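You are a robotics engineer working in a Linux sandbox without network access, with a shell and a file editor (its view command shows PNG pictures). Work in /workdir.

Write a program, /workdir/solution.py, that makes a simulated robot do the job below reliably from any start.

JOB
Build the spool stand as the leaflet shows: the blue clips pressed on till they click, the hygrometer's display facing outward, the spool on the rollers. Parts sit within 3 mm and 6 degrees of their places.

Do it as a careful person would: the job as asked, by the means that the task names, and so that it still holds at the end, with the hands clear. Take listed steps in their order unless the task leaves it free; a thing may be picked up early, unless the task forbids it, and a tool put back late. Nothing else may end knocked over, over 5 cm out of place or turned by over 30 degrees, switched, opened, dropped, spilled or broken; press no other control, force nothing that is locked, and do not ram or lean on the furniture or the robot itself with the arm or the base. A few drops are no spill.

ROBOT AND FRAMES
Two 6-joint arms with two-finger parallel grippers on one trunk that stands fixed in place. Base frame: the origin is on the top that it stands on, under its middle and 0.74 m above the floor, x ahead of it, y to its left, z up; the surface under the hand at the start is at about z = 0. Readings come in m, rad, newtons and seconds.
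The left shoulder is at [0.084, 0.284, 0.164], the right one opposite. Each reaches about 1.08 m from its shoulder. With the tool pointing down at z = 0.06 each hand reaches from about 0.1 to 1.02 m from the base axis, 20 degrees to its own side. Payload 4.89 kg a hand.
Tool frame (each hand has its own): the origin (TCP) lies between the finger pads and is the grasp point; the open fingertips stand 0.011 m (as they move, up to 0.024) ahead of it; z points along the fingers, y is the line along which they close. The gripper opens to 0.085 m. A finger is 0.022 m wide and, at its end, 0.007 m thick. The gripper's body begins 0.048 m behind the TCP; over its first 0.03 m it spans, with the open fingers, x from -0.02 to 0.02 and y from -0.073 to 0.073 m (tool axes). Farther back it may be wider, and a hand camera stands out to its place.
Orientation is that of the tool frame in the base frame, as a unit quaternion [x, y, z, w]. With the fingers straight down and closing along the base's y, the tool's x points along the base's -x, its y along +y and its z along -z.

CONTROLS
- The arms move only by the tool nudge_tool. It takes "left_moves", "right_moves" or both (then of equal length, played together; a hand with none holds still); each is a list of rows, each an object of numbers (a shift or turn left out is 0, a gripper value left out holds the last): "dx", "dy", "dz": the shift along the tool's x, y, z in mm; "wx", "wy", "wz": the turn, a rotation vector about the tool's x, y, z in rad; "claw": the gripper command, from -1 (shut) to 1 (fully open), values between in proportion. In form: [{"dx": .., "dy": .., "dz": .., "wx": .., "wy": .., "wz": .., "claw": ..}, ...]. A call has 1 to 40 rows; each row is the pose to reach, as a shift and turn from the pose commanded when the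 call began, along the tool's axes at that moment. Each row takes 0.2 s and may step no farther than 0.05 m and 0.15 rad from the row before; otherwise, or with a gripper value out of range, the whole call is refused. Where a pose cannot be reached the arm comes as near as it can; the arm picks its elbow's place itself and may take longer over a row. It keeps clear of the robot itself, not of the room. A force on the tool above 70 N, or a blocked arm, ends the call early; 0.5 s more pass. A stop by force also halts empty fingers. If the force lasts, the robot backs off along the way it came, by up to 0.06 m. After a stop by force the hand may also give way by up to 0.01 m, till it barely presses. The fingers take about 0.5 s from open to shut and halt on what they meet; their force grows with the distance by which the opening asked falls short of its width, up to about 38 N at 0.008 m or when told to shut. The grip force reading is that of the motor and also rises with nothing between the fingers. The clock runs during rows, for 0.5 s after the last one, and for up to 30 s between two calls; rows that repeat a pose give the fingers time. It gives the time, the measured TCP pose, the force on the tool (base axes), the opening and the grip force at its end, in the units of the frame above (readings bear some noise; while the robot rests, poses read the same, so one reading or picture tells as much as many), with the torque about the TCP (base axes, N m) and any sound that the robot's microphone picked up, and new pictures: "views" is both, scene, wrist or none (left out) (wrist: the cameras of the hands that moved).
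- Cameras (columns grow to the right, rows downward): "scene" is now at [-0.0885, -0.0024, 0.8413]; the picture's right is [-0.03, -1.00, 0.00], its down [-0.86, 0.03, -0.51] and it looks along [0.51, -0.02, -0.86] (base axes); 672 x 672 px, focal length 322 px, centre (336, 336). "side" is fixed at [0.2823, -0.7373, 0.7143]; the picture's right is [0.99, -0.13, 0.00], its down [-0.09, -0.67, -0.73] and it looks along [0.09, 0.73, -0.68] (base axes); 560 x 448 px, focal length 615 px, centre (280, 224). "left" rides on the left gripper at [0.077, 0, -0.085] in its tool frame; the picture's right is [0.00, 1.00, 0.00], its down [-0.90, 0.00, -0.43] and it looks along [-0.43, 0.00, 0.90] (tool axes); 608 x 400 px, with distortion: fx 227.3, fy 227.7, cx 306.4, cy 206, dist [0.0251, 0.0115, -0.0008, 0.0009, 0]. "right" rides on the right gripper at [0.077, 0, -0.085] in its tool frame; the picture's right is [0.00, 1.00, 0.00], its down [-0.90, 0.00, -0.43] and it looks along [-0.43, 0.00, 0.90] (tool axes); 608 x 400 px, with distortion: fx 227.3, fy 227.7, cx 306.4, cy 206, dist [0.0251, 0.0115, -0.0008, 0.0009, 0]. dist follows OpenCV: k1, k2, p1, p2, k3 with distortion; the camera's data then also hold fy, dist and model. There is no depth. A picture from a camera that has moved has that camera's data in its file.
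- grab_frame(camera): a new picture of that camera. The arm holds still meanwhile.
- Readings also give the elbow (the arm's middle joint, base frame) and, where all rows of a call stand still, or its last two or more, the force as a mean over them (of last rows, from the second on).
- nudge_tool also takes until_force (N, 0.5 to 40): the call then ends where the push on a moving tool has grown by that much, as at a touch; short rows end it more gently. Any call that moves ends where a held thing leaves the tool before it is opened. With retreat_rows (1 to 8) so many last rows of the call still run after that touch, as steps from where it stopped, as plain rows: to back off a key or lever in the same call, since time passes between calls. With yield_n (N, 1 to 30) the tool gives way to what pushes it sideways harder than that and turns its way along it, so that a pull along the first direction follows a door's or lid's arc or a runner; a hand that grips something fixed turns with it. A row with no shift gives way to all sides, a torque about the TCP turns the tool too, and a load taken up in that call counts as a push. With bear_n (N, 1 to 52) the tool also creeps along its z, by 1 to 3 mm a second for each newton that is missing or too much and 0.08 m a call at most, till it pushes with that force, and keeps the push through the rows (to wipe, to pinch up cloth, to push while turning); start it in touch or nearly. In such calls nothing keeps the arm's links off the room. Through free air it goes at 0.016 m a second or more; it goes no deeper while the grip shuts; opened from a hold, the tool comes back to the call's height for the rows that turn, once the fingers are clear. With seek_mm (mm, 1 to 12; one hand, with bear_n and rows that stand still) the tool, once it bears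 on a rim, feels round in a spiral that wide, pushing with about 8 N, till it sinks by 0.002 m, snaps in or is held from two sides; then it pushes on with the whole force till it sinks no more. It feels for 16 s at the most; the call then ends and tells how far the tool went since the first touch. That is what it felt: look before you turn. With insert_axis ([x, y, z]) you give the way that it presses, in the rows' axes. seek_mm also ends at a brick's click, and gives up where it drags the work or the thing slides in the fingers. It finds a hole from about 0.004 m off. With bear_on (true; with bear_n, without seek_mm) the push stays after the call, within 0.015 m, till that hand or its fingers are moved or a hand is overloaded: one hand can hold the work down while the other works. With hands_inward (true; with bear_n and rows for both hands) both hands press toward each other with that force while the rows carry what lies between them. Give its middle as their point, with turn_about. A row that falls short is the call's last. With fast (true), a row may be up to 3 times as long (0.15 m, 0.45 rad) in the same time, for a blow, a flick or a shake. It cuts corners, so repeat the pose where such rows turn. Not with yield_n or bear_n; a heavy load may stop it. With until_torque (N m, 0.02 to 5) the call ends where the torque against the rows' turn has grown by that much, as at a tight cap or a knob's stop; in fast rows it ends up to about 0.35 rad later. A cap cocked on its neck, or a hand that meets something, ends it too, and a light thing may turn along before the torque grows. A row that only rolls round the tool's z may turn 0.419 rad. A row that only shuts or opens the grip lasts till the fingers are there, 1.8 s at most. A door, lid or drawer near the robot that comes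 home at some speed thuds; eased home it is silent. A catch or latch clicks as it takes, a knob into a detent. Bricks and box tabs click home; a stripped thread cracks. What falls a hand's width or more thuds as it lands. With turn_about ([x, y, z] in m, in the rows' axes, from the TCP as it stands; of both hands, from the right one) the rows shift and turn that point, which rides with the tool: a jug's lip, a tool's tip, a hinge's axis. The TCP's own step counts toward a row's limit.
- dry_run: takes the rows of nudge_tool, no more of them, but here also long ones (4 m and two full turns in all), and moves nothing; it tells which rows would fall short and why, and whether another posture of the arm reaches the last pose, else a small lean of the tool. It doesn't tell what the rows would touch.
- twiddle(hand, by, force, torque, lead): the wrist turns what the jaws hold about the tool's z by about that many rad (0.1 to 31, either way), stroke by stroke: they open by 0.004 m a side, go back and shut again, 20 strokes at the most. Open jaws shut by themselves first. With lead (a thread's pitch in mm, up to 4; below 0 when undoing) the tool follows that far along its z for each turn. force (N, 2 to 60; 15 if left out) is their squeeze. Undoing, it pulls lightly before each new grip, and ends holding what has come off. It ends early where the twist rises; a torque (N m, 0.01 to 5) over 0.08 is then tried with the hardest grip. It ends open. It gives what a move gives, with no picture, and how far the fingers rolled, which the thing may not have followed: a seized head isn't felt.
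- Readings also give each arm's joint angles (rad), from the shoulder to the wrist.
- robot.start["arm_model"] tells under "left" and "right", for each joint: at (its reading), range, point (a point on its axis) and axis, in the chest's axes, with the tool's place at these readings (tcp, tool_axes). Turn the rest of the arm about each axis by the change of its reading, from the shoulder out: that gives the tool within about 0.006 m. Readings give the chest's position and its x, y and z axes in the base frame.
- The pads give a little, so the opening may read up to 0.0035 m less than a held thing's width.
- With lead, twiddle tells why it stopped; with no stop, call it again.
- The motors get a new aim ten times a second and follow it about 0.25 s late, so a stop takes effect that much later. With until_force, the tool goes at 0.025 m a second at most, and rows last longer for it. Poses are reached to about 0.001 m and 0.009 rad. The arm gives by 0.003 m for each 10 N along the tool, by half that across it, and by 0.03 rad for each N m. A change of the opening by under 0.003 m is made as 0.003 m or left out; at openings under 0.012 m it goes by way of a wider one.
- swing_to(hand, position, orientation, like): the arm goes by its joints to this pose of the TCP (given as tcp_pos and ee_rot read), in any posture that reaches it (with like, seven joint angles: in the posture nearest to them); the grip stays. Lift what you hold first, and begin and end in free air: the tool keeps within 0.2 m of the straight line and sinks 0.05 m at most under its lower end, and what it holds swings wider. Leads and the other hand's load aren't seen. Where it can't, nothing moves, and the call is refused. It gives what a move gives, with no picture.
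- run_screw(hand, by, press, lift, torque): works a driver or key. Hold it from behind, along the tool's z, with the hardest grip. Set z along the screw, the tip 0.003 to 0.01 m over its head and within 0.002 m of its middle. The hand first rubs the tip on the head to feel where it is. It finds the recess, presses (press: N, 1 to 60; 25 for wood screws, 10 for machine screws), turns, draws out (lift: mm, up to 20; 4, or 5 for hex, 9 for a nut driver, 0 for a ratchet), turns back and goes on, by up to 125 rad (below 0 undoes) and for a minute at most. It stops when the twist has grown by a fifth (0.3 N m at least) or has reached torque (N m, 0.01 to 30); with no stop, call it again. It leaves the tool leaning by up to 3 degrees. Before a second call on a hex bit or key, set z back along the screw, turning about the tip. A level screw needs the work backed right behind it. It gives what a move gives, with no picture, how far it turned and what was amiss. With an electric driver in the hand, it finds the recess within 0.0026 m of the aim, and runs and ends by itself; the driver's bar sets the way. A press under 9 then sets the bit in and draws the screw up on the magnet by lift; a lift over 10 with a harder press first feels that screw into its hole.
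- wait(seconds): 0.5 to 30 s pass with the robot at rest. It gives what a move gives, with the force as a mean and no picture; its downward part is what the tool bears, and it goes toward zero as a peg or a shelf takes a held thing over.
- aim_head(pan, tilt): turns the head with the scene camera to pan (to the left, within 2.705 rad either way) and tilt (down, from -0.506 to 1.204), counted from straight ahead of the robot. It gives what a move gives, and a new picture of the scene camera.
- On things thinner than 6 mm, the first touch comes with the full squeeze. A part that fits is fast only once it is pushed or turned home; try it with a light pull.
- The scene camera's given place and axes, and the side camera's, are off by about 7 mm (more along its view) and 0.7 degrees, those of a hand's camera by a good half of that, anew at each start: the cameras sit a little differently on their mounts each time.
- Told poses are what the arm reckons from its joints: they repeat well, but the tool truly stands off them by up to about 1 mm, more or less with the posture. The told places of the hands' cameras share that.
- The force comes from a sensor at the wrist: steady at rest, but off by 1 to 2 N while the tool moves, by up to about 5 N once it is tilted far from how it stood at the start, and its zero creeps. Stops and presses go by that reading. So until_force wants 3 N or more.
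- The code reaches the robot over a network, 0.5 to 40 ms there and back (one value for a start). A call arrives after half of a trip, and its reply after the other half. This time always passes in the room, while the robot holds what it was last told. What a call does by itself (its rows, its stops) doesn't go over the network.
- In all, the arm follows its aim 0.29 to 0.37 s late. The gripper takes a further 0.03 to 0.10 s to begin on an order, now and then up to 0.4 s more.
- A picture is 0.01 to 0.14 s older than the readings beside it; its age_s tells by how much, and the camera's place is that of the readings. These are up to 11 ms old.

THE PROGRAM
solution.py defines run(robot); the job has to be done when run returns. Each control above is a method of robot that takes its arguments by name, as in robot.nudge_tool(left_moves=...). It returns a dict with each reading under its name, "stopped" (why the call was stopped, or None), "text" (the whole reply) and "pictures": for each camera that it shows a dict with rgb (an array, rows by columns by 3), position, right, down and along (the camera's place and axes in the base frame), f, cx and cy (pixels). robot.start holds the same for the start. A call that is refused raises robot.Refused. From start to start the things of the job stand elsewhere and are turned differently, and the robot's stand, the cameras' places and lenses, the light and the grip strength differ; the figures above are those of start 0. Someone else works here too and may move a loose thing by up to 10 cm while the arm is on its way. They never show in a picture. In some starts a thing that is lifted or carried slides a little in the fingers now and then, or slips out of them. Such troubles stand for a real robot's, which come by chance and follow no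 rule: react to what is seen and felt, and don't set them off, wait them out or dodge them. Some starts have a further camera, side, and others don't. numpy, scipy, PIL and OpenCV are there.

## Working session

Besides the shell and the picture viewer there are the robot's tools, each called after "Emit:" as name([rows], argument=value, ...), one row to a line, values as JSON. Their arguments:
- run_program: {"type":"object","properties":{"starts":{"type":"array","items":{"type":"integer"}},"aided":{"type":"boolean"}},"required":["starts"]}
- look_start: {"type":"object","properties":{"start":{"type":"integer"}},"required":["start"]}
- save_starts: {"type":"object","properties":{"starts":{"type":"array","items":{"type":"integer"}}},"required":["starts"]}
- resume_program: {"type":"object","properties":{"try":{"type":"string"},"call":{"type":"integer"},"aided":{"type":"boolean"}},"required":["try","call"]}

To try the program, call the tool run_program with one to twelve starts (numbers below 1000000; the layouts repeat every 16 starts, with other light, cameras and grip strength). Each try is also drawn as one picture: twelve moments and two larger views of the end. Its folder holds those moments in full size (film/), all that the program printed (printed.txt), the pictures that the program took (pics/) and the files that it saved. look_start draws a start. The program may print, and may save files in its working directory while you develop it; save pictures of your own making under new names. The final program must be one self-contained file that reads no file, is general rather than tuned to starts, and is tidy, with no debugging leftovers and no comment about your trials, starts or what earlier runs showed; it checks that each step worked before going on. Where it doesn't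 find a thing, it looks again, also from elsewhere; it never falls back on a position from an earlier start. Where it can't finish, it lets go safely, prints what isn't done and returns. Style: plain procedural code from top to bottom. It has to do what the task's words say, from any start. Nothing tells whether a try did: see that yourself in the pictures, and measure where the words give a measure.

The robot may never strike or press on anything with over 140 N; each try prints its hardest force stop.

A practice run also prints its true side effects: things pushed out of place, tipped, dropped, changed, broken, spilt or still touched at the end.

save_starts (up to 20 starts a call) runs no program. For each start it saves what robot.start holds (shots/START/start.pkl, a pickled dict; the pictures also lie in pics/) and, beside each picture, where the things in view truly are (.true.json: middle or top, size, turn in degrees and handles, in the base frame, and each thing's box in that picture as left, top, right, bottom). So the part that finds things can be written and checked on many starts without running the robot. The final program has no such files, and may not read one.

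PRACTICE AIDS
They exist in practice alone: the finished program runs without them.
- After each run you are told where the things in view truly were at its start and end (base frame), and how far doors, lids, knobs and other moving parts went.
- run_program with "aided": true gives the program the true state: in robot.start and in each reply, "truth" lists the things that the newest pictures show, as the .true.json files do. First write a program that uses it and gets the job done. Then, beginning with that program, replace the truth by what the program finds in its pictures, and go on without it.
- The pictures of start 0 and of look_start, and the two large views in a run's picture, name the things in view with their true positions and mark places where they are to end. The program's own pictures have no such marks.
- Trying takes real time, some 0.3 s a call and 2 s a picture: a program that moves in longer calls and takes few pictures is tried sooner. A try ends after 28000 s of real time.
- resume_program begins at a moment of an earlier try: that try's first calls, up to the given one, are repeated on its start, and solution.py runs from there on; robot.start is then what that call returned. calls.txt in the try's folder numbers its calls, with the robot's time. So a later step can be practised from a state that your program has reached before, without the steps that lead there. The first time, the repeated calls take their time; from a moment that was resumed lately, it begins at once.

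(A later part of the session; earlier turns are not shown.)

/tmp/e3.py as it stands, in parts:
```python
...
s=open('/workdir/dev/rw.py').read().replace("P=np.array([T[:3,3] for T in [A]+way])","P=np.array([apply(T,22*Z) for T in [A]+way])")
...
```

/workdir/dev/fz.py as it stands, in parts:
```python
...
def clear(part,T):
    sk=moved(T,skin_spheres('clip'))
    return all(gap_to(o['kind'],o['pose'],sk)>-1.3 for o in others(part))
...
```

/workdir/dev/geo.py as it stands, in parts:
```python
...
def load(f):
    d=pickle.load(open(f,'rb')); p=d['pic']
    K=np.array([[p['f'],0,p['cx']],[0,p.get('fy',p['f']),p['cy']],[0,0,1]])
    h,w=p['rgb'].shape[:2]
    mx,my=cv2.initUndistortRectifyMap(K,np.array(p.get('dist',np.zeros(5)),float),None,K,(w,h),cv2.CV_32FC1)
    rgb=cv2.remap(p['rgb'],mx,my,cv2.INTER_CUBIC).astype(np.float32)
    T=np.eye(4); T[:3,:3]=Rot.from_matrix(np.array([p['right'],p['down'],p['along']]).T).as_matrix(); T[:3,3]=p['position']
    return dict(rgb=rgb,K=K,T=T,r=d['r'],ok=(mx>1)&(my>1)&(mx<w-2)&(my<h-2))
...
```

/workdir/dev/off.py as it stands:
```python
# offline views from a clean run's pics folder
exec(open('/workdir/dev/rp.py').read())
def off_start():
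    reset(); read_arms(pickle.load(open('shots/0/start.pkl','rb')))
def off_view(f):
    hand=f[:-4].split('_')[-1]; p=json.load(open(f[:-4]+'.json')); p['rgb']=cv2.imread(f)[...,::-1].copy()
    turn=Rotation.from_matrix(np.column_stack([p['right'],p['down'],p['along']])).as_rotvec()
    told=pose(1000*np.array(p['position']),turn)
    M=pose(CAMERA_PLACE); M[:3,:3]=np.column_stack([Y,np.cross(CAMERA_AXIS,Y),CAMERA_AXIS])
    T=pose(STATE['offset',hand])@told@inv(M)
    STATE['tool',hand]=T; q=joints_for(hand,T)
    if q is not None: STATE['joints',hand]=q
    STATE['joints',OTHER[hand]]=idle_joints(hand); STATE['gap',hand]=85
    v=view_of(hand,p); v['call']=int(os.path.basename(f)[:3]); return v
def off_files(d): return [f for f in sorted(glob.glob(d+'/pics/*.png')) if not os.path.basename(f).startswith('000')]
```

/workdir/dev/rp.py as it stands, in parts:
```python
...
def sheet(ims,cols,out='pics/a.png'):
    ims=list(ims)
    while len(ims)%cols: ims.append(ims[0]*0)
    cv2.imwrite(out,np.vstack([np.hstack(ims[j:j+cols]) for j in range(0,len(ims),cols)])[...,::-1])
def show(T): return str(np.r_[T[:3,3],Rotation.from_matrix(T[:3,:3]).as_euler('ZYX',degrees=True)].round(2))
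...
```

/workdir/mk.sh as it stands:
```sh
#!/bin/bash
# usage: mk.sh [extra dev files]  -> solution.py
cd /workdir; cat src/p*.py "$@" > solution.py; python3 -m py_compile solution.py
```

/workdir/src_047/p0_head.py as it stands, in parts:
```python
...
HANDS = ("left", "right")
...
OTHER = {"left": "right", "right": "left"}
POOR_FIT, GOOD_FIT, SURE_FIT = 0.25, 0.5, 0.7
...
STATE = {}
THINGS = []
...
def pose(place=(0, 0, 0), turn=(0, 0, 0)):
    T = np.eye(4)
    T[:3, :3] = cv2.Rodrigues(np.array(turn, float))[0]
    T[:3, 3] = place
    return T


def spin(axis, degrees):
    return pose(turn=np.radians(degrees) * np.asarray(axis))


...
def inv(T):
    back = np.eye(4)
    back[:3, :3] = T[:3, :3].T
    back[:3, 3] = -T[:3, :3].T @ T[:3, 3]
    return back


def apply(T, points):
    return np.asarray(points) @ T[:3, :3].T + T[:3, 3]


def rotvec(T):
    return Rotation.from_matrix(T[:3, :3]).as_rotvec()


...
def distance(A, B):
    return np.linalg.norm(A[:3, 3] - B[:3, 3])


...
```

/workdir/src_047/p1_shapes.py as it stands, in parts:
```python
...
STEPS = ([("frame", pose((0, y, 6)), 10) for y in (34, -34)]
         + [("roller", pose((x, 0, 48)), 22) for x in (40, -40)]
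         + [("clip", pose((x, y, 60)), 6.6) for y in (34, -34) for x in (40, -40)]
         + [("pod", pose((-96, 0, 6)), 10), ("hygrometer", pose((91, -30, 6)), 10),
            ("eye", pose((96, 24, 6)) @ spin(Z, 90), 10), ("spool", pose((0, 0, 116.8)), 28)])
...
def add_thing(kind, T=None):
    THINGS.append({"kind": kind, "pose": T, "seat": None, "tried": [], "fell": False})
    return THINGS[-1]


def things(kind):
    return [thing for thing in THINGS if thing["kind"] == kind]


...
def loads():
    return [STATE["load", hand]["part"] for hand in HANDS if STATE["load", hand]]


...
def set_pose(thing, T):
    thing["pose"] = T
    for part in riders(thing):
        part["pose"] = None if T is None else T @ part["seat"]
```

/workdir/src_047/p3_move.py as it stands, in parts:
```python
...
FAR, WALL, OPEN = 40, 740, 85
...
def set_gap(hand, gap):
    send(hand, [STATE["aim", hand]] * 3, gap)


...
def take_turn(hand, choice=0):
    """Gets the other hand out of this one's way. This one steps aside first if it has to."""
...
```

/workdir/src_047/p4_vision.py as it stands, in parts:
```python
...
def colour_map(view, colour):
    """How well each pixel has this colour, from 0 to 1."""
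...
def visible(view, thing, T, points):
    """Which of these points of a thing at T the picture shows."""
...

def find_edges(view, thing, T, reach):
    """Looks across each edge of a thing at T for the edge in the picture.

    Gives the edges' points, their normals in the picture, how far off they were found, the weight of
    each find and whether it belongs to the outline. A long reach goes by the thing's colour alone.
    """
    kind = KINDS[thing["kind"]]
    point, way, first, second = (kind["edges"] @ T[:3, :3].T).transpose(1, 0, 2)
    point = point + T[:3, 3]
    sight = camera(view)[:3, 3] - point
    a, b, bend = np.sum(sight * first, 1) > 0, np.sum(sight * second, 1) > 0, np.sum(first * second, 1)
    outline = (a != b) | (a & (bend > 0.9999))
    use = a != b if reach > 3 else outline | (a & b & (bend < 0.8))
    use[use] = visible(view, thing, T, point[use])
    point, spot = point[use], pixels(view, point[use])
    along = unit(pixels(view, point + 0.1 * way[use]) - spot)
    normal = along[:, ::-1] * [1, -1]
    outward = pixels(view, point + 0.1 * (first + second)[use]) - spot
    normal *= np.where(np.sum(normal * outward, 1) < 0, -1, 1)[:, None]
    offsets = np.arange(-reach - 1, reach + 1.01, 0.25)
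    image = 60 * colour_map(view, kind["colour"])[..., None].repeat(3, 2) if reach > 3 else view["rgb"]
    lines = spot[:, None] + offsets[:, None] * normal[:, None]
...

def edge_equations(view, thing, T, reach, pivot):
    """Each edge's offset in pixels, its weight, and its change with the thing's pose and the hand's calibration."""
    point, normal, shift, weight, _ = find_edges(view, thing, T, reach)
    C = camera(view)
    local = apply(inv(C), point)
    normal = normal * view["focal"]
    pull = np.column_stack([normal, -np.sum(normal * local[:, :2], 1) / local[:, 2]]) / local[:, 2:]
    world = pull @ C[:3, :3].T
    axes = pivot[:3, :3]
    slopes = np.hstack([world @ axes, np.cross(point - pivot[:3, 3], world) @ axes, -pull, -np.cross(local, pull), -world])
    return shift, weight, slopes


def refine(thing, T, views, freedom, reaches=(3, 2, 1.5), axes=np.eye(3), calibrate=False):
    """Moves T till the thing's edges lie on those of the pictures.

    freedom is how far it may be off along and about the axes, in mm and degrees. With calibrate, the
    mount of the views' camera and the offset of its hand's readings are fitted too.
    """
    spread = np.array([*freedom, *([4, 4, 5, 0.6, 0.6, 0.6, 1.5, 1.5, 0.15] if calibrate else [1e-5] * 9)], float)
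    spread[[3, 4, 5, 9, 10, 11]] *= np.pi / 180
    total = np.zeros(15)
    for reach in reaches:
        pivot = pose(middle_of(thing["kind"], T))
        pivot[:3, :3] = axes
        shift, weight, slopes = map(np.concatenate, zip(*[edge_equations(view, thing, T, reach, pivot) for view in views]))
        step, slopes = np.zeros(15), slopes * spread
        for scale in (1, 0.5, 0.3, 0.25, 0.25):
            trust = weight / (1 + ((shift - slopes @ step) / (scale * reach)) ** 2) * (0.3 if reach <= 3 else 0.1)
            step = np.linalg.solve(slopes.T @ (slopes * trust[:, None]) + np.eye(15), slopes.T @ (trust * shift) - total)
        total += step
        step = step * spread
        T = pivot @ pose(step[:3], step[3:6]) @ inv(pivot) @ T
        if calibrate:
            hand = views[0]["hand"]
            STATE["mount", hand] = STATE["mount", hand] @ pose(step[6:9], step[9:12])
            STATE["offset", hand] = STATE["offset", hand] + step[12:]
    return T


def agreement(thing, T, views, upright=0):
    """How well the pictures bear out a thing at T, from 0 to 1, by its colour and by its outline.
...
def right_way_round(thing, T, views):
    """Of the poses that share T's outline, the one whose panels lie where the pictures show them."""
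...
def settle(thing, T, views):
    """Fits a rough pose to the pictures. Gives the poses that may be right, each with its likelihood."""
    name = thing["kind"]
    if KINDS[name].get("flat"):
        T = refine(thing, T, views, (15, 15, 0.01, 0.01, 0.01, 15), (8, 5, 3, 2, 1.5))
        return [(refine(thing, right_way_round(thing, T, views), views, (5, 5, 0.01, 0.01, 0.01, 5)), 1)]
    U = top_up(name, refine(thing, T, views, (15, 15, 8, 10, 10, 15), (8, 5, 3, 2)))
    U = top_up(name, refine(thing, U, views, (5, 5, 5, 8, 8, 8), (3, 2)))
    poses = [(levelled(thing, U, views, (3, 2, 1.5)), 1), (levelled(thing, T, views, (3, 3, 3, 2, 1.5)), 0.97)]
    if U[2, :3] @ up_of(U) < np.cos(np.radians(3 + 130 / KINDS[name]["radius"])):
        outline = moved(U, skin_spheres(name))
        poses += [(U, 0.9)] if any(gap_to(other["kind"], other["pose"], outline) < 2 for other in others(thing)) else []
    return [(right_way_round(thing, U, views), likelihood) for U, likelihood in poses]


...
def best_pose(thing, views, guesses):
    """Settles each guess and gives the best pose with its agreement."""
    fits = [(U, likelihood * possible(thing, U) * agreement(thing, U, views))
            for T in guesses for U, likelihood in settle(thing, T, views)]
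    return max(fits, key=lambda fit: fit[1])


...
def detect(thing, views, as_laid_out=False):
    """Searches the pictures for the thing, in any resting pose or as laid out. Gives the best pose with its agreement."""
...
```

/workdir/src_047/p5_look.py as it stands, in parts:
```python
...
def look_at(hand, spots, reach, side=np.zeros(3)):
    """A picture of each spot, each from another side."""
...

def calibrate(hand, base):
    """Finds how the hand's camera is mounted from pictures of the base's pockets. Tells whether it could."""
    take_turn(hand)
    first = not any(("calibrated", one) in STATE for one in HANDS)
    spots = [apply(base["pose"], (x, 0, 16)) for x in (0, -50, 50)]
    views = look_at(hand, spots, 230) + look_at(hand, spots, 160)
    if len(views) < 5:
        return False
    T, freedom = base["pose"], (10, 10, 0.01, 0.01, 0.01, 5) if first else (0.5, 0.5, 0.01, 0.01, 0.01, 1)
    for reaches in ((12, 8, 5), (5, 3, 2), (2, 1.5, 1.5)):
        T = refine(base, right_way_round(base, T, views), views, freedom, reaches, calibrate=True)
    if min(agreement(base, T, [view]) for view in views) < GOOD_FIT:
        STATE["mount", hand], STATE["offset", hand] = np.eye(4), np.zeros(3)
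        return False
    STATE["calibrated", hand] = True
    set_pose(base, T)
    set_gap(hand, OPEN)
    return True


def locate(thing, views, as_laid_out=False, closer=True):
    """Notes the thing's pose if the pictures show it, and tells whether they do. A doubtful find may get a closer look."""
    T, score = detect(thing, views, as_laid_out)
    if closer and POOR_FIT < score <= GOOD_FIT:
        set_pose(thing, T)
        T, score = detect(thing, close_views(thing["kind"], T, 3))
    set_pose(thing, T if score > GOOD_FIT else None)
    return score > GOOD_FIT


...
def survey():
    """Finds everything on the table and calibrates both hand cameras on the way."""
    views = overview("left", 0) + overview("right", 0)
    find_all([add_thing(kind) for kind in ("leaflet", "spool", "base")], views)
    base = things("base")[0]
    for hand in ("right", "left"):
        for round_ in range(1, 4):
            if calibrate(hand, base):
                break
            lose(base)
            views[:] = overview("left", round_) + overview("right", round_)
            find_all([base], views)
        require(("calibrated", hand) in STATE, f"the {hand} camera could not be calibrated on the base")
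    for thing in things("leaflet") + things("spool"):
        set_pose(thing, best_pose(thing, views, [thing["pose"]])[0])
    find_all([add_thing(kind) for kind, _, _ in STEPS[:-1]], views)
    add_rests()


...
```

View /workdir/pics/a.png

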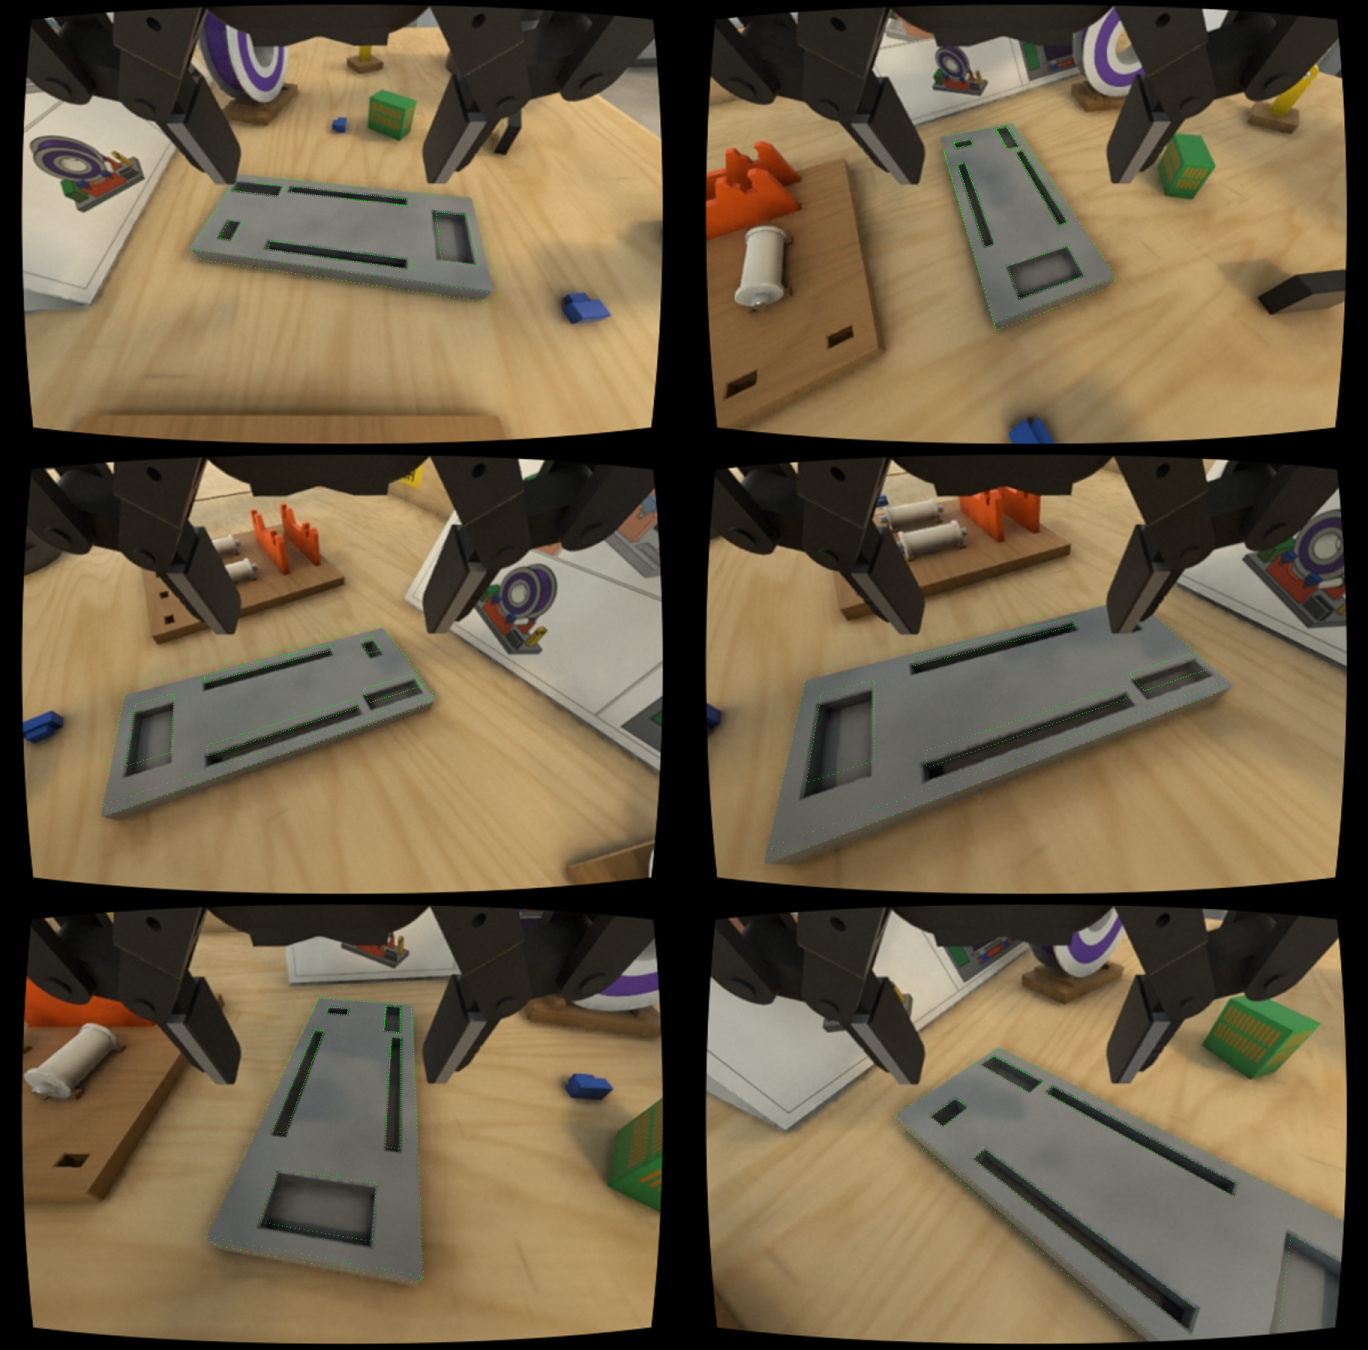

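```bash
cd /workdir && cat > /tmp/c.py <<'E'
exec(open('/workdir/dev/off.py').read())
off_start(); F=off_files('runs/048_start109')
V=[off_view(f) for f in F[:10]]
for k in ('leaflet','spool','base'):
    th=add_thing(k); T,s=detect(th,V,True); set_pose(th,T)
base=things('base')[0]; hand='right'
views=[off_view(f) for f in F[10:16]]
T0=base['pose']; rng=np.random.default_rng(0)
for i in range(10):
    STATE['mount',hand],STATE['offset',hand]=pose(rng.normal(0,3,3),np.radians(rng.normal(0,.5,3))),np.zeros(3); STATE.pop(('calibrated',hand),0)
    T=pose((336,-35,0))@spin(Z,-9)
    for reaches in ((3,3,3,3),(3,3,2),(2,1.5,1.5)):
        T = refine(base, T, views, (10, 10, 0.01, 0.01, 0.01, 5), reaches, calibrate=True)
    STATE['calibrated',hand]=True
    print([float(round(agreement(base,T,[v]),2)) for v in views],STATE['mount',hand][:3,3],np.degrees(rotvec(STATE['mount',hand])),show(T))
sheet([cv2.resize(np.dstack([255*colour_map(v,'grey')]*3).astype(np.uint8)[::-1,::-1],(456,300)) for v in views],3)
E
time python3 /tmp/c.py; ls -d runs/*/ | wc -l; ls runs/*/log.pkl | wc -l; nproc
```

```text
[0.38, 0.67, 0.29, 0.26, 0.71, 0.25] [ 7.87 -2.21 -2.65] [-0.45 -2.38  0.41] [332.83 -33.24  -0.   -11.39  -0.    -0.  ]
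[0.84, 0.91, 0.89, 0.82, 0.89, 0.89] [-5.34  5.55  2.56] [-0.13  0.78  0.16] [336.64 -34.88   0.    -9.27  -0.     0.  ]
[0.37, 0.66, 0.22, 0.24, 0.12, 0.69] [-20.44   3.86  -5.35] [ 0.99  2.96 -0.02] [335.05 -35.8   -0.    -7.9    0.     0.  ]
[0.48, 0.68, 0.42, 0.15, 0.6, 0.23] [ 9.85  3.25 -2.99] [ 1.04 -2.72  1.44] [334.11 -33.02  -0.   -12.17   0.    -0.  ]
[0.52, 0.72, 0.67, 0.68, 0.86, 0.3] [ 0.02  5.   -1.64] [ 0.72 -1.32  2.18] [332.03 -37.32  -0.   -12.1    0.01  -0.  ]
[0.37, 0.68, 0.29, 0.26, 0.7, 0.24] [ 7.6  -2.36 -2.64] [-0.5  -2.31  0.4 ] [332.9  -33.25  -0.   -11.33  -0.    -0.  ]
[0.38, 0.67, 0.29, 0.26, 0.71, 0.25] [ 7.98 -2.09 -2.67] [-0.41 -2.4   0.42] [332.79 -33.22  -0.   -11.4   -0.    -0.  ]
[0.38, 0.4, 0.71, 0.61, 0.22, 0.17] [ 5.7   4.5  -2.66] [0.66 0.08 1.2 ] [333.77 -35.5   -0.   -10.73   0.     0.  ]
[0.57, 0.3, 0.64, 0.6, 0.42, 0.2] [6.69 5.07 1.87] [0.01 1.14 0.43] [334.1  -30.84  -0.    -9.62  -0.     0.  ]
[0.46, 0.41, 0.4, 0.26, 0.35, 0.37] [-5.41 -3.92  4.98] [-0.86  0.05 -0.82] [335.39 -35.88   0.    -8.62  -0.    -0.  ]
158
98
2
real	0m6.072s
user	0m6.133s
sys	0m0.154s
```

View /workdir/pics/a.png

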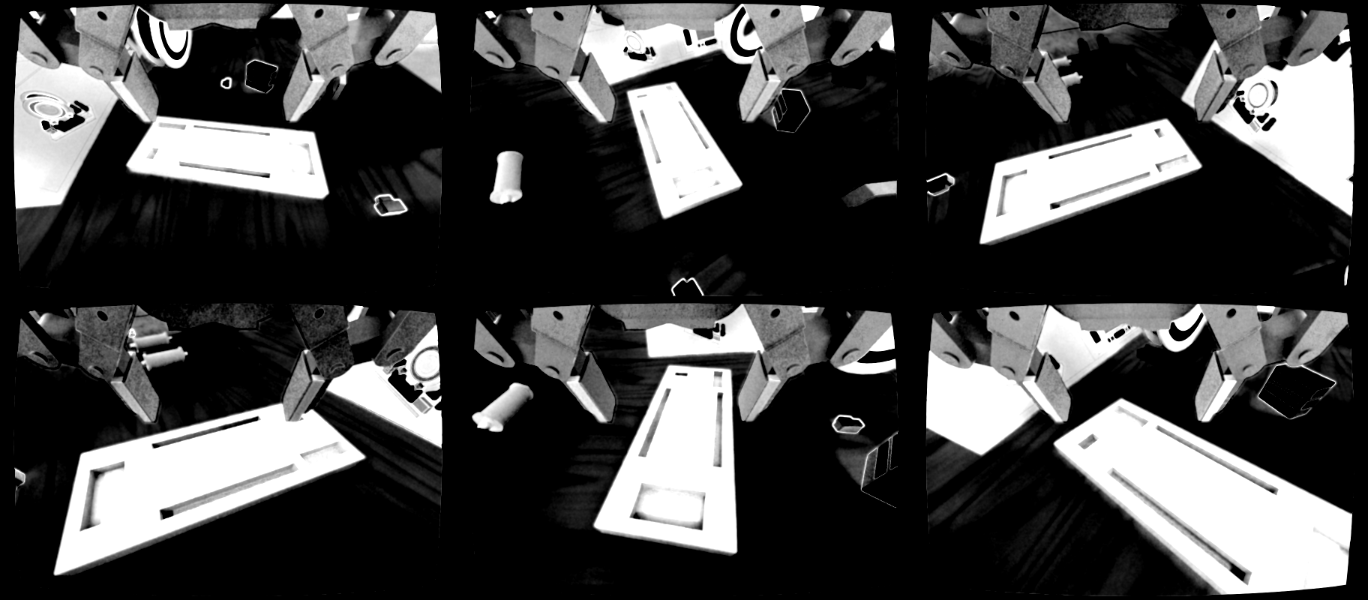

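```bash
cd /workdir
cat > dev/calset.py <<'E'
exec(open('/workdir/dev/off.py').read())
import re
from multiprocessing import Pool
def one(d):
    try:
        off_start(); F=off_files(d)
        z=[json.load(open(f[:-4]+'.json'))['position'][2] for f in F[:30]]
        n=next(i for i,h in enumerate(z) if h<0.3)
        if n<6: return None
        V=[off_view(f) for f in F[:n]]
        for k in ('leaflet','spool','base'):
            th=add_thing(k); T,s=detect(th,V,True); set_pose(th,T if s>GOOD_FIT else None)
        R,Lf=F[n:n+6],F[n+6:n+12]
        if not all('right' in f for f in R) or th['pose'] is None: return None
        if not all('left' in f for f in Lf) or max(z[n+6:n+12])>0.3: Lf=None
        return dict(d=d,things=list(THINGS),wood={h:STATE['wood',h] for h in HANDS},right=R,left=Lf)
    except Exception as e: return None
D={}
for d in sorted(glob.glob('runs/0[2-9]*_start*')):
    if os.path.exists(d+'/pics/000_left.png') and len(glob.glob(d+'/pics/*.png'))>40 and int(d[5:8])>=23: D.setdefault(d.split('start')[1],[]).append(d)
ds=[v[0] for v in D.values()]
print(len(ds))
with Pool(2) as p: S=[s for s in p.map(one,ds,1) if s]
pickle.dump(S,open('dev/calset.pkl','wb')); print(len(S),sum(s['left'] is not None for s in S))
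E
time OMP_NUM_THREADS=1 OPENBLAS_NUM_THREADS=1 python3 dev/calset.py
```

```text
96
96 89
real	1m40.428s
user	3m12.454s
sys	0m1.916s
```

```bash
cd /workdir && cat > dev/caltest.py <<'E'
exec(open('/workdir/dev/off.py').read())
from multiprocessing import Pool
S=pickle.load(open('dev/calset.pkl','rb'))
def setup(s):
    off_start(); THINGS[:]=pickle.loads(pickle.dumps(s['things']))
    for h in HANDS: STATE['wood',h]=s['wood'][h]
    return things('base')[0]
def old(base,views,T,freedom):
    for reaches in ((12, 8, 5), (5, 3, 2), (2, 1.5, 1.5)):
        T = refine(base, right_way_round(base, T, views), views, freedom, reaches, calibrate=True)
    return T
def strict(base,T,views):
    STATE['calibrated',views[0]['hand']]=True
    r=[agreement(base,T,[v]) for v in views]; del STATE['calibrated',views[0]['hand']]
    return min(r),np.mean(r)
def one(s):
    base=setup(s); out=[]
    for hand in ('right','left'):
        if s[hand] is None: continue
        views=[off_view(f) for f in s[hand]]
        T=old(base,views,base['pose'],(10,10,.01,.01,.01,5) if hand=='right' else (.5,.5,.01,.01,.01,1))
        out.append((s['d'],hand,*strict(base,T,views),STATE['mount',hand].copy(),STATE['offset',hand].copy(),T)); set_pose(base,T)
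    return out
if __name__=='__main__' and len(sys.argv)==1:
    with Pool(2) as p: R=sum(p.map(one,S,1),[])
    pickle.dump(R,open('dev/calold.pkl','wb'))
    R.sort(key=lambda r:r[2])
    for r in R[:22]: print(r[0],r[1],round(r[2],2),round(r[3],2),r[4][:3,3].round(1),np.degrees(rotvec(r[4])),r[5].round(1))
    print(np.percentile([r[2] for r in R],[10,25,50,75]),np.percentile([r[3] for r in R],[10,25,50,75]))
    G=[r for r in R if r[2]>0.6]
    print('sd',np.std([r[4][:3,3] for r in G],0),np.std([np.degrees(rotvec(r[4])) for r in G],0),'offset',np.std([r[5] for r in G if r[1]=='left'],0),np.abs([r[5] for r in G]).max(0))
E
time OMP_NUM_THREADS=1 OPENBLAS_NUM_THREADS=1 python3 dev/caltest.py
```

```text
runs/038_start55 right 0.0 0.44 [-0.9  4.5 11.9] [ 0.1   0.33 -0.24] [-0. -0. -0.]
runs/047_start87 right 0.01 0.45 [-1.7  0.9 -0.8] [-0.21 -0.23  0.4 ] [-0.1  0.   0. ]
runs/029_start5 right 0.02 0.45 [3.5 5.  2.3] [ 0.52 -0.12  0.16] [-0.1 -0.1  0. ]
runs/046_start73 right 0.02 0.45 [-1.6 -1.8 11.5] [ 0.26 -0.27  0.16] [ 0.  0. -0.]
runs/031_start36 right 0.08 0.48 [ 3.1 -0.8  4.8] [-0.89 -0.42 -0.11] [-0.1 -0.  -0. ]
runs/048_start109 right 0.29 0.58 [-1.7  1.1  1.7] [-0.66  0.58 -1.24] [ 0.1 -0.   0. ]
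runs/047_start83 left 0.76 0.83 [3.3 0.  5.5] [-0.02  0.25 -0.03] [-0.2  0.2  0. ]
runs/023_start29 right 0.77 0.86 [ 2.8 -2.5  7.6] [ 0.03  0.43 -0.06] [ 0. -0. -0.]
runs/046_start71 right 0.78 0.85 [-4.1  2.4  0.2] [-0.09 -0.07 -0.16] [-0.1  0.1  0. ]
runs/031_start35 left 0.78 0.84 [ 1.2 -5.7 -1.3] [-0.05 -0.07 -0.29] [ 1.2 -1.7  0. ]
runs/031_start40 left 0.79 0.86 [-0.6 -3.1  0.7] [0.19 0.65 0.46] [-1.2 -0.  -0.1]
runs/023_start29 left 0.79 0.83 [ 0.3 -0.1 -4. ] [ 0.05  0.14 -0.18] [-0.7  0.6  0. ]
runs/047_start84 right 0.79 0.85 [-2.7  1.2  0.4] [-0.15 -0.01 -0.39] [-0.1  0.1  0. ]
runs/038_start57 right 0.79 0.85 [-1.   0.3 -3.7] [ 0.12 -0.06  0.17] [-0. -0.  0.]
runs/048_start125 right 0.79 0.86 [ 1.3  1.  -3.9] [ 0.04  0.06 -0.28] [ 0. -0.  0.]
runs/028_start9 right 0.79 0.86 [ 1.3 -1.9  9.4] [ 0.22 -0.44  0.16] [-0.   0.1 -0. ]
runs/034_start77 right 0.8 0.84 [-1.3  1.3  1.2] [ 0.62 -0.16  0.11] [0.  0.1 0. ]
runs/034_start46 left 0.8 0.87 [-4.9  1.7  4.2] [-0.5  -0.05  0.21] [-0.8 -0.8  0. ]
runs/027_start3 right 0.8 0.89 [ 1.5 -3.9  1. ] [-0.    0.43 -0.  ] [-0.  -0.  -0.1]
runs/031_start41 right 0.8 0.86 [-1.  -2.6 -3.3] [-0.23 -0.36 -0.29] [-0.1 -0.  -0. ]
runs/028_start7 left 0.8 0.86 [1.2 0.4 0.7] [ 0.36  0.26 -0.18] [-1.7  0.1 -0. ]
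runs/046_start80 left 0.8 0.85 [-0.4  0.8  0.3] [-0.26 -0.06  0.09] [ 0.4 -0.4  0. ]
[0.8  0.81 0.82 0.83] [0.85 0.86 0.87 0.88]
sd [2.33 2.45 4.66] [0.25 0.27 0.27] offset [0.81 0.87 0.02] [1.95 3.52 0.17]
real	0m35.612s
user	1m6.101s
sys	0m2.078s
```

```bash
cd /workdir && cat > /tmp/d.py <<'E'
import sys; sys.argv.append('x')
exec(open('/workdir/dev/caltest.py').read())
import inspect as I
src=open('src/p4_vision.py').read()
a=src.index('def find_edges'); b=src.index('def edge_equations')
code=src[a:b].replace("    use[use] = visible(view","    if reach > 3 and STATE.get('top'): use &= np.where(a, first[:, 2], second[:, 2]) > 0.5\n    use[use] = visible(view")
exec(code)
def B(base,views,T,freedom):
    STATE['top']=True
    T=old(base,views,T,freedom); STATE['top']=False
    return T
def B2(base,views,T,freedom):
    STATE['top']=True
    for reaches in ((12, 8, 5), (5, 3, 3, 3), (3,3,2), (2, 1.5, 1.5)):
        T = refine(base, right_way_round(base, T, views), views, freedom, reaches, calibrate=True)
    STATE['top']=False
    return T
OLD={(r[0],r[1]):r for r in pickle.load(open('dev/calold.pkl','rb'))}
def job(s):
    r=OLD[s['d'],'right']; M,Tt=r[4],r[6]; n=3
    if '109' in s['d']: M=pose((-5.3,5.5,2.6),np.radians((-.13,.78,.16))); Tt=pose((336.6,-34.9,0))@spin(Z,-9.27); n=12
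    elif r[2]<0.6: return []
    base=setup(s); views=[off_view(f) for f in s['right']]; rng=np.random.default_rng(abs(hash(s['d'][-2:]))%1000); out=[]
    for i in range(n):
        M0=M@pose(rng.normal(0,1,3)*[3.5,3.5,6],np.radians(rng.normal(0,.45,3))); T0=pose((*rng.normal(0,3,2),0))@Tt@spin(Z,rng.normal(0,1))
        row=[]
        for f in (old,B,B2):
            STATE['mount','right'],STATE['offset','right']=M0.copy(),np.zeros(3)
            row.append(strict(base,f(base,views,T0,(10,10,.01,.01,.01,5)),views)[0])
        out.append((s['d'],row))
    return out
with Pool(2) as p: R=sum(p.map(job,S,1),[])
for d,row in R:
    if min(row)<0.65: print(d,np.round(row,2))
print(len(R),(np.array([r[1] for r in R])>0.65).sum(0))
E
time OMP_NUM_THREADS=1 OPENBLAS_NUM_THREADS=1 python3 /tmp/d.py
```

```text
runs/023_start29 [0.77 0.14 0.21]
runs/025_start21 [0.82 0.1  0.21]
runs/026_start33 [0.83 0.21 0.21]
runs/027_start3 [0.8  0.15 0.14]
runs/028_start4 [0.09 0.07 0.07]
runs/028_start7 [0.23 0.23 0.23]
runs/031_start39 [0.81 0.18 0.12]
runs/048_start109 [0.29 0.82 0.82]
runs/048_start109 [0.29 0.82 0.82]
runs/048_start109 [0.29 0.82 0.82]
runs/048_start109 [0.29 0.82 0.82]
runs/048_start109 [0.29 0.82 0.82]
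runs/048_start109 [0.29 0.82 0.82]
282 [274 275 275]
real	1m59.029s
user	3m53.609s
sys	0m1.504s
```

```bash
cd /workdir && python3 - <<'E'
def sub(f,old,new):
    s=open(f).read(); assert s.count(old)==1,(f,old,s.count(old)); open(f,'w').write(s.replace(old,new))
v='src/p4_vision.py'; l='src/p5_look.py'
sub(v,'def find_edges(view, thing, T, reach):','def find_edges(view, thing, T, reach, sides=True):')
sub(v,'''    each find and whether it belongs to the outline. A long reach goes by the thing's colour alone.
''','''    each find and whether it belongs to the outline. A long reach goes by the thing's colour alone; it may
    leave out the thing's sides, which can lose their colour in the shade.
''')
sub(v,'''    use = a != b if reach > 3 else outline | (a & b & (bend < 0.8))
''','''    on_top = np.where(a, first[:, 2], second[:, 2]) > 0.5
    use = (a != b) & (on_top | sides) if reach > 3 else outline | (a & b & (bend < 0.8))
''')
sub(v,'def edge_equations(view, thing, T, reach, pivot):','def edge_equations(view, thing, T, reach, pivot, sides):')
sub(v,'point, normal, shift, weight, _ = find_edges(view, thing, T, reach)','point, normal, shift, weight, _ = find_edges(view, thing, T, reach, sides)')
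sub(v,'axes=np.eye(3), calibrate=False):','axes=np.eye(3), calibrate=False, sides=True):')
sub(v,'edge_equations(view, thing, T, reach, pivot) for view','edge_equations(view, thing, T, reach, pivot, sides) for view')
sub(v,'''        T = refine(thing, T, views, (15, 15, 0.01, 0.01, 0.01, 15), (8, 5, 3, 2, 1.5))
        return [(refine(thing, right_way_round(thing, T, views), views, (5, 5, 0.01, 0.01, 0.01, 5)), 1)]
''','''        fits = [refine(thing, T, views, (15, 15, 0.01, 0.01, 0.01, 15), (8, 5, 3, 2, 1.5), sides=sides)
                for sides in {True, name != "base"}]
        return [(refine(thing, right_way_round(thing, U, views), views, (5, 5, 0.01, 0.01, 0.01, 5)), 1) for U in fits]
''')
s=open(l).read(); a=s.index('def calibrate('); b=s.index('def locate(')
s=s[:a]+'''def fit_mount(hand, base, views):
    """Fits the mount of the hand's camera and the base's pose to the pictures. Tells whether every picture bears them out.

    A fit can catch on the wrong edges, so one that fails is begun anew from another guess.
    """
    freedom = (0.5, 0.5, 0.01, 0.01, 0.01, 1) if ("calibrated", OTHER[hand]) in STATE else (10, 10, 0.01, 0.01, 0.01, 5)
    rng = np.random.default_rng(0)
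    STATE["calibrated", hand] = True
    for scatter, sides in itertools.product([0] + [1] * 11, (True, False)):
        STATE["mount", hand] = pose(rng.normal(0, 4 * scatter, 3), rng.normal(0, 0.008 * scatter, 3))
        STATE["offset", hand], T = np.zeros(3), base["pose"]
        for reaches in ((12, 8, 5), (5, 3, 2), (2, 1.5, 1.5)):
            T = refine(base, right_way_round(base, T, views), views, freedom, reaches, calibrate=True, sides=sides)
        if min(agreement(base, T, [view]) for view in views) > GOOD_FIT:
            set_pose(base, T)
            return True
    STATE["mount", hand], STATE["offset", hand] = np.eye(4), np.zeros(3)
    del STATE["calibrated", hand]
    return False


def calibrate(hand, base):
    """Finds how the hand's camera is mounted from pictures of the base's pockets. Tells whether it could."""
    take_turn(hand)
    spots = [apply(base["pose"], (x, 0, 16)) for x in (0, -50, 50)]
    views = look_at(hand, spots, 230) + look_at(hand, spots, 160)
    if len(views) < 5 or not fit_mount(hand, base, views):
        return False
    set_gap(hand, OPEN)
    return True


'''+s[b:]
open(l,'w').write(s)
sub(l,'            if calibrate(hand, base):\n','            if ("calibrated", hand) in STATE or calibrate(hand, base):\n')
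E
cat > /tmp/e.py <<'E'
import sys; sys.argv.append('x')
exec(open('/workdir/dev/caltest.py').read())
OLD={(r[0],r[1]):r for r in pickle.load(open('dev/calold.pkl','rb'))}
_r=refine; N=[0]
def refine(*a,**k): N[0]+=1; return _r(*a,**k)
def job(s):
    r=OLD[s['d'],'right']; M,Tt=r[4],r[6]; n=4; out=[]
    base=setup(s); ok=[]
    for hand in ('right','left'):
        if s[hand] and all(ok):
            N[0]=0; ok.append(fit_mount(hand,base,[off_view(f) for f in s[hand]]))
            if not ok[-1] or N[0]>3: print('plain',s['d'],hand,ok[-1],N[0]//3,show(base['pose']),STATE['offset',hand],flush=True)
    if '109' in s['d']: M=pose((-5.3,5.5,2.6),np.radians((-.13,.78,.16))); Tt=pose((336.6,-34.9,0))@spin(Z,-9.27); n=12
    elif r[2]<0.6: return []
    base=setup(s); views=[off_view(f) for f in s['right']]; told=[v['told'] for v in views]; rng=np.random.default_rng(int(s['d'].split('start')[1]))
    for i in range(n):
        D=M@pose(rng.normal(0,1,3)*[3.5,3.5,6],np.radians(rng.normal(0,.45,3)))
        for v,t in zip(views,told): v['told']=t@D
        base['pose']=pose((*rng.normal(0,3,2),0))@Tt@spin(Z,rng.normal(0,1)); STATE.pop(('calibrated','right'),0); N[0]=0
        good=fit_mount('right',base,views); E=inv(M)@D@STATE['mount','right']
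        out.append((s['d'],good,N[0]//3,distance(base['pose'],Tt),np.linalg.norm(E[:3,3])))
    return out
with Pool(2) as p: R=sum(p.map(job,S,1),[])
for r in R:
    if not r[1] or r[2]>2 or r[3]>0.4 or r[4]>1.5: print(r[0],r[1],r[2],round(r[3],2),round(r[4],2))
print(len(R),sum(r[1] for r in R),np.percentile([r[3] for r in R if r[1]],[50,95,100]))
E
time OMP_NUM_THREADS=1 OPENBLAS_NUM_THREADS=1 python3 /tmp/e.py
```

```text
plain runs/029_start5 right False 24 [ 398.83  -94.26   -0.   -142.37    0.      0.  ] [0. 0. 0.]
plain runs/031_start36 right False 24 [353.01 -39.89   0.   179.47   0.     0.  ] [0. 0. 0.]
plain runs/038_start55 right False 24 [ 335.05  -44.31   -0.   -165.6    -0.      0.  ] [0. 0. 0.]
plain runs/046_start73 right False 24 [382.43 -42.     0.   146.14   0.    -0.  ] [0. 0. 0.]
plain runs/047_start87 right False 24 [ 334.02  -43.72    0.   -165.64   -0.      0.  ] [0. 0. 0.]
plain runs/048_start109 right True 2 [336.73 -34.81   0.    -9.27  -0.     0.  ] [0.08 0.06 0.  ]
runs/038_start53 True 11 0.22 0.02
runs/038_start54 True 6 0.17 0.02
372 372 [0.1  0.21 0.28]
real	1m40.538s
user	3m7.119s
sys	0m11.742s
```

```bash
cd /workdir && cat > /tmp/a.py <<'E'
exec(open('/workdir/dev/off.py').read())
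off_start(); F=off_files('runs/048_start109')
V=[off_view(f) for f in F[:10]]
for k in ('leaflet','spool','base'):
    th=add_thing(k); T,s=detect(th,V,True); print(k,show(T),round(s,2)); set_pose(th,T)
base=things('base')[0]
for hand,fs in (('right',F[10:16]),('left',F[16:22])):
    print(fit_mount(hand,base,[off_view(f) for f in fs]),STATE['offset',hand])
for th in things('leaflet')+things('spool'):
    T,s=best_pose(th,V,[th['pose']]); set_pose(th,T); print(th['kind'],show(T),round(s,2))
for k,_,_ in STEPS[:-1]:
    th=add_thing(k); T,s=detect(th,V,True); print(k,T is not None and show(T),round(s,2)); set_pose(th,T if s>GOOD_FIT else None)
print('later overviews, calibrated')
Z_=[json.load(open(f[:-4]+'.json'))['position'][2] for f in F]; hi=[f for f,z in zip(F,Z_) if z>0.37][10:]
for j in range(0,60,10):
    W=[off_view(f) for f in hi[j:j+10]]; THINGS.clear(); o=[]
    for k in ('leaflet','spool','base'):
        th=add_thing(k); T,s=detect(th,W,True); o.append(f'{k} {s:.2f}'); set_pose(th,T if s>GOOD_FIT else None)
    print(o)
E
time python3 /tmp/a.py
```

```text
leaflet [ 640.15 -164.06   -0.      4.48    0.     -0.  ] 0.81
spool [ 455.65 -292.42   79.47   72.94   -0.     -0.  ] 0.63
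base [340.15 -31.95   0.    -7.19  -0.     0.  ] 0.76
True [0.08 0.06 0.  ]
True [-0.2   0.14  0.01]
leaflet [ 644.86 -164.93    0.      5.37    0.     -0.  ] 0.7
spool [ 457.83 -287.46   83.84   72.39   -0.      0.  ] 0.81
frame [463.65 204.92   5.64 -89.95  -0.     0.  ] 0.75
frame [417.77 205.     5.62 -90.08   0.     0.  ] 0.79
roller [347.39 164.    25.88 -90.06  -0.     0.  ] 0.84
roller [347.47 244.1   25.82 -90.1    0.     0.  ] 0.83
clip [258.02 379.58   5.75 157.15  -0.    90.  ] 0.84
clip [ 341.01 -215.24    5.75  -96.08    0.     90.  ] 0.87
clip [ 327.29  384.04    5.75 -161.94    0.     90.  ] 0.82
clip [164.69  42.43   5.75 -64.06   0.    90.  ] 0.53
pod [ 270.49 -209.84   -0.     50.18    0.     -0.  ] 0.85
hygrometer [ 131.68 -174.74   -0.     65.65    0.      0.  ] 0.69
eye [ 290.26 -432.92    6.54   26.99    0.     -0.  ] 0.79
later overviews, calibrated
['leaflet 0.83', 'spool 0.77', 'base 0.89']
['leaflet 0.86', 'spool 0.74', 'base 0.90']
['leaflet 0.76', 'spool 0.79', 'base 0.90']
['leaflet 0.76', 'spool 0.79', 'base 0.89']
['leaflet 0.79', 'spool 0.80', 'base 0.87']
['leaflet 0.82', 'spool 0.77', 'base 0.90']
real	0m25.364s
user	0m25.390s
sys	0m0.276s
```

```bash
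cd /workdir && ./mk.sh && python3 dev/lint.py && cp -r src src_049; ls shots | wc -l
```

```text
unused def run
undefined set()
dups []
1782 lines; longest 135 over140 0
[]
17
```

Emit:
save_starts(starts=[200,201,202,203,204,205,206,207,208,209,210,211,212,213,214,215,216,217,218,219])

```text
shots/200: start.pkl, pics/000_scene.true.json, pics/000_right.true.json, pics/000_left.true.json, pics/000_side.true.json
shots/201: start.pkl, pics/000_scene.true.json, pics/000_right.true.json, pics/000_left.true.json, pics/000_side.true.json
shots/202: start.pkl, pics/000_scene.true.json, pics/000_right.true.json, pics/000_left.true.json, pics/000_side.true.json
shots/203: start.pkl, pics/000_scene.true.json, pics/000_right.true.json, pics/000_left.true.json, pics/000_side.true.json
shots/204: start.pkl, pics/000_scene.true.json, pics/000_right.true.json, pics/000_left.true.json, pics/000_side.true.json
shots/205: start.pkl, pics/000_scene.true.json, pics/000_right.true.json, pics/000_left.true.json, pics/000_side.true.json
shots/206: start.pkl, pics/000_scene.true.json, pics/000_right.true.json, pics/000_left.true.json, pics/000_side.true.json
shots/207: start.pkl, pics/000_scene.true.json, pics/000_right.true.json, pics/000_left.true.json, pics/000_side.true.json
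shots/208: start.pkl, pics/000_scene.true.json, pics/000_right.true.json, pics/000_left.true.json, pics/000_side.true.json
shots/209: start.pkl, pics/000_scene.true.json, pics/000_right.true.json, pics/000_left.true.json, pics/000_side.true.json
shots/210: start.pkl, pics/000_scene.true.json, pics/000_right.true.json, pics/000_left.true.json, pics/000_side.true.json
shots/211: start.pkl, pics/000_scene.true.json, pics/000_right.true.json, pics/000_left.true.json, pics/000_side.true.json
shots/212: start.pkl, pics/000_scene.true.json, pics/000_right.true.json, pics/000_left.true.json, pics/000_side.true.json
shots/213: start.pkl, pics/000_scene.true.json, pics/000_right.true.json, pics/000_left.true.json, pics/000_side.true.json
shots/214: start.pkl, pics/000_scene.true.json, pics/000_right.true.json, pics/000_left.true.json, pics/000_side.true.json
shots/215: start.pkl, pics/000_scene.true.json, pics/000_right.true.json, pics/000_left.true.json, pics/000_side.true.json
shots/216: start.pkl, pics/000_scene.true.json, pics/000_right.true.json, pics/000_left.true.json, pics/000_side.true.json
shots/217: start.pkl, pics/000_scene.true.json, pics/000_right.true.json, pics/000_left.true.json, pics/000_side.true.json
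shots/218: start.pkl, pics/000_scene.true.json, pics/000_right.true.json, pics/000_left.true.json, pics/000_side.true.json
shots/219: start.pkl, pics/000_scene.true.json, pics/000_right.true.json, pics/000_left.true.json, pics/000_side.true.json
```

Emit:
save_starts(starts=[220,221,222,223,224,225,226,227,228,229,230,231,232,233,234,235,236,237,238,239])

```text
shots/220: start.pkl, pics/000_scene.true.json, pics/000_right.true.json, pics/000_left.true.json, pics/000_side.true.json
shots/221: start.pkl, pics/000_scene.true.json, pics/000_right.true.json, pics/000_left.true.json, pics/000_side.true.json
shots/222: start.pkl, pics/000_scene.true.json, pics/000_right.true.json, pics/000_left.true.json, pics/000_side.true.json
shots/223: start.pkl, pics/000_scene.true.json, pics/000_right.true.json, pics/000_left.true.json, pics/000_side.true.json
shots/224: start.pkl, pics/000_scene.true.json, pics/000_right.true.json, pics/000_left.true.json, pics/000_side.true.json
shots/225: start.pkl, pics/000_scene.true.json, pics/000_right.true.json, pics/000_left.true.json, pics/000_side.true.json
shots/226: start.pkl, pics/000_scene.true.json, pics/000_right.true.json, pics/000_left.true.json, pics/000_side.true.json
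shots/227: start.pkl, pics/000_scene.true.json, pics/000_right.true.json, pics/000_left.true.json, pics/000_side.true.json
shots/228: start.pkl, pics/000_scene.true.json, pics/000_right.true.json, pics/000_left.true.json, pics/000_side.true.json
shots/229: start.pkl, pics/000_scene.true.json, pics/000_right.true.json, pics/000_left.true.json, pics/000_side.true.json
shots/230: start.pkl, pics/000_scene.true.json, pics/000_right.true.json, pics/000_left.true.json, pics/000_side.true.json
shots/231: start.pkl, pics/000_scene.true.json, pics/000_right.true.json, pics/000_left.true.json, pics/000_side.true.json
shots/232: start.pkl, pics/000_scene.true.json, pics/000_right.true.json, pics/000_left.true.json, pics/000_side.true.json
shots/233: start.pkl, pics/000_scene.true.json, pics/000_right.true.json, pics/000_left.true.json, pics/000_side.true.json
shots/234: start.pkl, pics/000_scene.true.json, pics/000_right.true.json, pics/000_left.true.json, pics/000_side.true.json
shots/235: start.pkl, pics/000_scene.true.json, pics/000_right.true.json, pics/000_left.true.json, pics/000_side.true.json
shots/236: start.pkl, pics/000_scene.true.json, pics/000_right.true.json, pics/000_left.true.json, pics/000_side.true.json
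shots/237: start.pkl, pics/000_scene.true.json, pics/000_right.true.json, pics/000_left.true.json, pics/000_side.true.json
shots/238: start.pkl, pics/000_scene.true.json, pics/000_right.true.json, pics/000_left.true.json, pics/000_side.true.json
shots/239: start.pkl, pics/000_scene.true.json, pics/000_right.true.json, pics/000_left.true.json, pics/000_side.true.json
```

Emit:
save_starts(starts=[240,241,242,243,244,245,246,247,248,249,250,251,252,253,254,255,256,257,258,259])

```text
shots/240: start.pkl, pics/000_scene.true.json, pics/000_right.true.json, pics/000_left.true.json, pics/000_side.true.json
shots/241: start.pkl, pics/000_scene.true.json, pics/000_right.true.json, pics/000_left.true.json, pics/000_side.true.json
shots/242: start.pkl, pics/000_scene.true.json, pics/000_right.true.json, pics/000_left.true.json, pics/000_side.true.json
shots/243: start.pkl, pics/000_scene.true.json, pics/000_right.true.json, pics/000_left.true.json, pics/000_side.true.json
shots/244: start.pkl, pics/000_scene.true.json, pics/000_right.true.json, pics/000_left.true.json, pics/000_side.true.json
shots/245: start.pkl, pics/000_scene.true.json, pics/000_right.true.json, pics/000_left.true.json, pics/000_side.true.json
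shots/246: start.pkl, pics/000_scene.true.json, pics/000_right.true.json, pics/000_left.true.json, pics/000_side.true.json
shots/247: start.pkl, pics/000_scene.true.json, pics/000_right.true.json, pics/000_left.true.json, pics/000_side.true.json
shots/248: start.pkl, pics/000_scene.true.json, pics/000_right.true.json, pics/000_left.true.json, pics/000_side.true.json
shots/249: start.pkl, pics/000_scene.true.json, pics/000_right.true.json, pics/000_left.true.json, pics/000_side.true.json
shots/250: start.pkl, pics/000_scene.true.json, pics/000_right.true.json, pics/000_left.true.json, pics/000_side.true.json
shots/251: start.pkl, pics/000_scene.true.json, pics/000_right.true.json, pics/000_left.true.json, pics/000_side.true.json
shots/252: start.pkl, pics/000_scene.true.json, pics/000_right.true.json, pics/000_left.true.json, pics/000_side.true.json
shots/253: start.pkl, pics/000_scene.true.json, pics/000_right.true.json, pics/000_left.true.json, pics/000_side.true.json
shots/254: start.pkl, pics/000_scene.true.json, pics/000_right.true.json, pics/000_left.true.json, pics/000_side.true.json
shots/255: start.pkl, pics/000_scene.true.json, pics/000_right.true.json, pics/000_left.true.json, pics/000_side.true.json
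shots/256: start.pkl, pics/000_scene.true.json, pics/000_right.true.json, pics/000_left.true.json, pics/000_side.true.json
shots/257: start.pkl, pics/000_scene.true.json, pics/000_right.true.json, pics/000_left.true.json, pics/000_side.true.json
shots/258: start.pkl, pics/000_scene.true.json, pics/000_right.true.json, pics/000_left.true.json, pics/000_side.true.json
shots/259: start.pkl, pics/000_scene.true.json, pics/000_right.true.json, pics/000_left.true.json, pics/000_side.true.json
```

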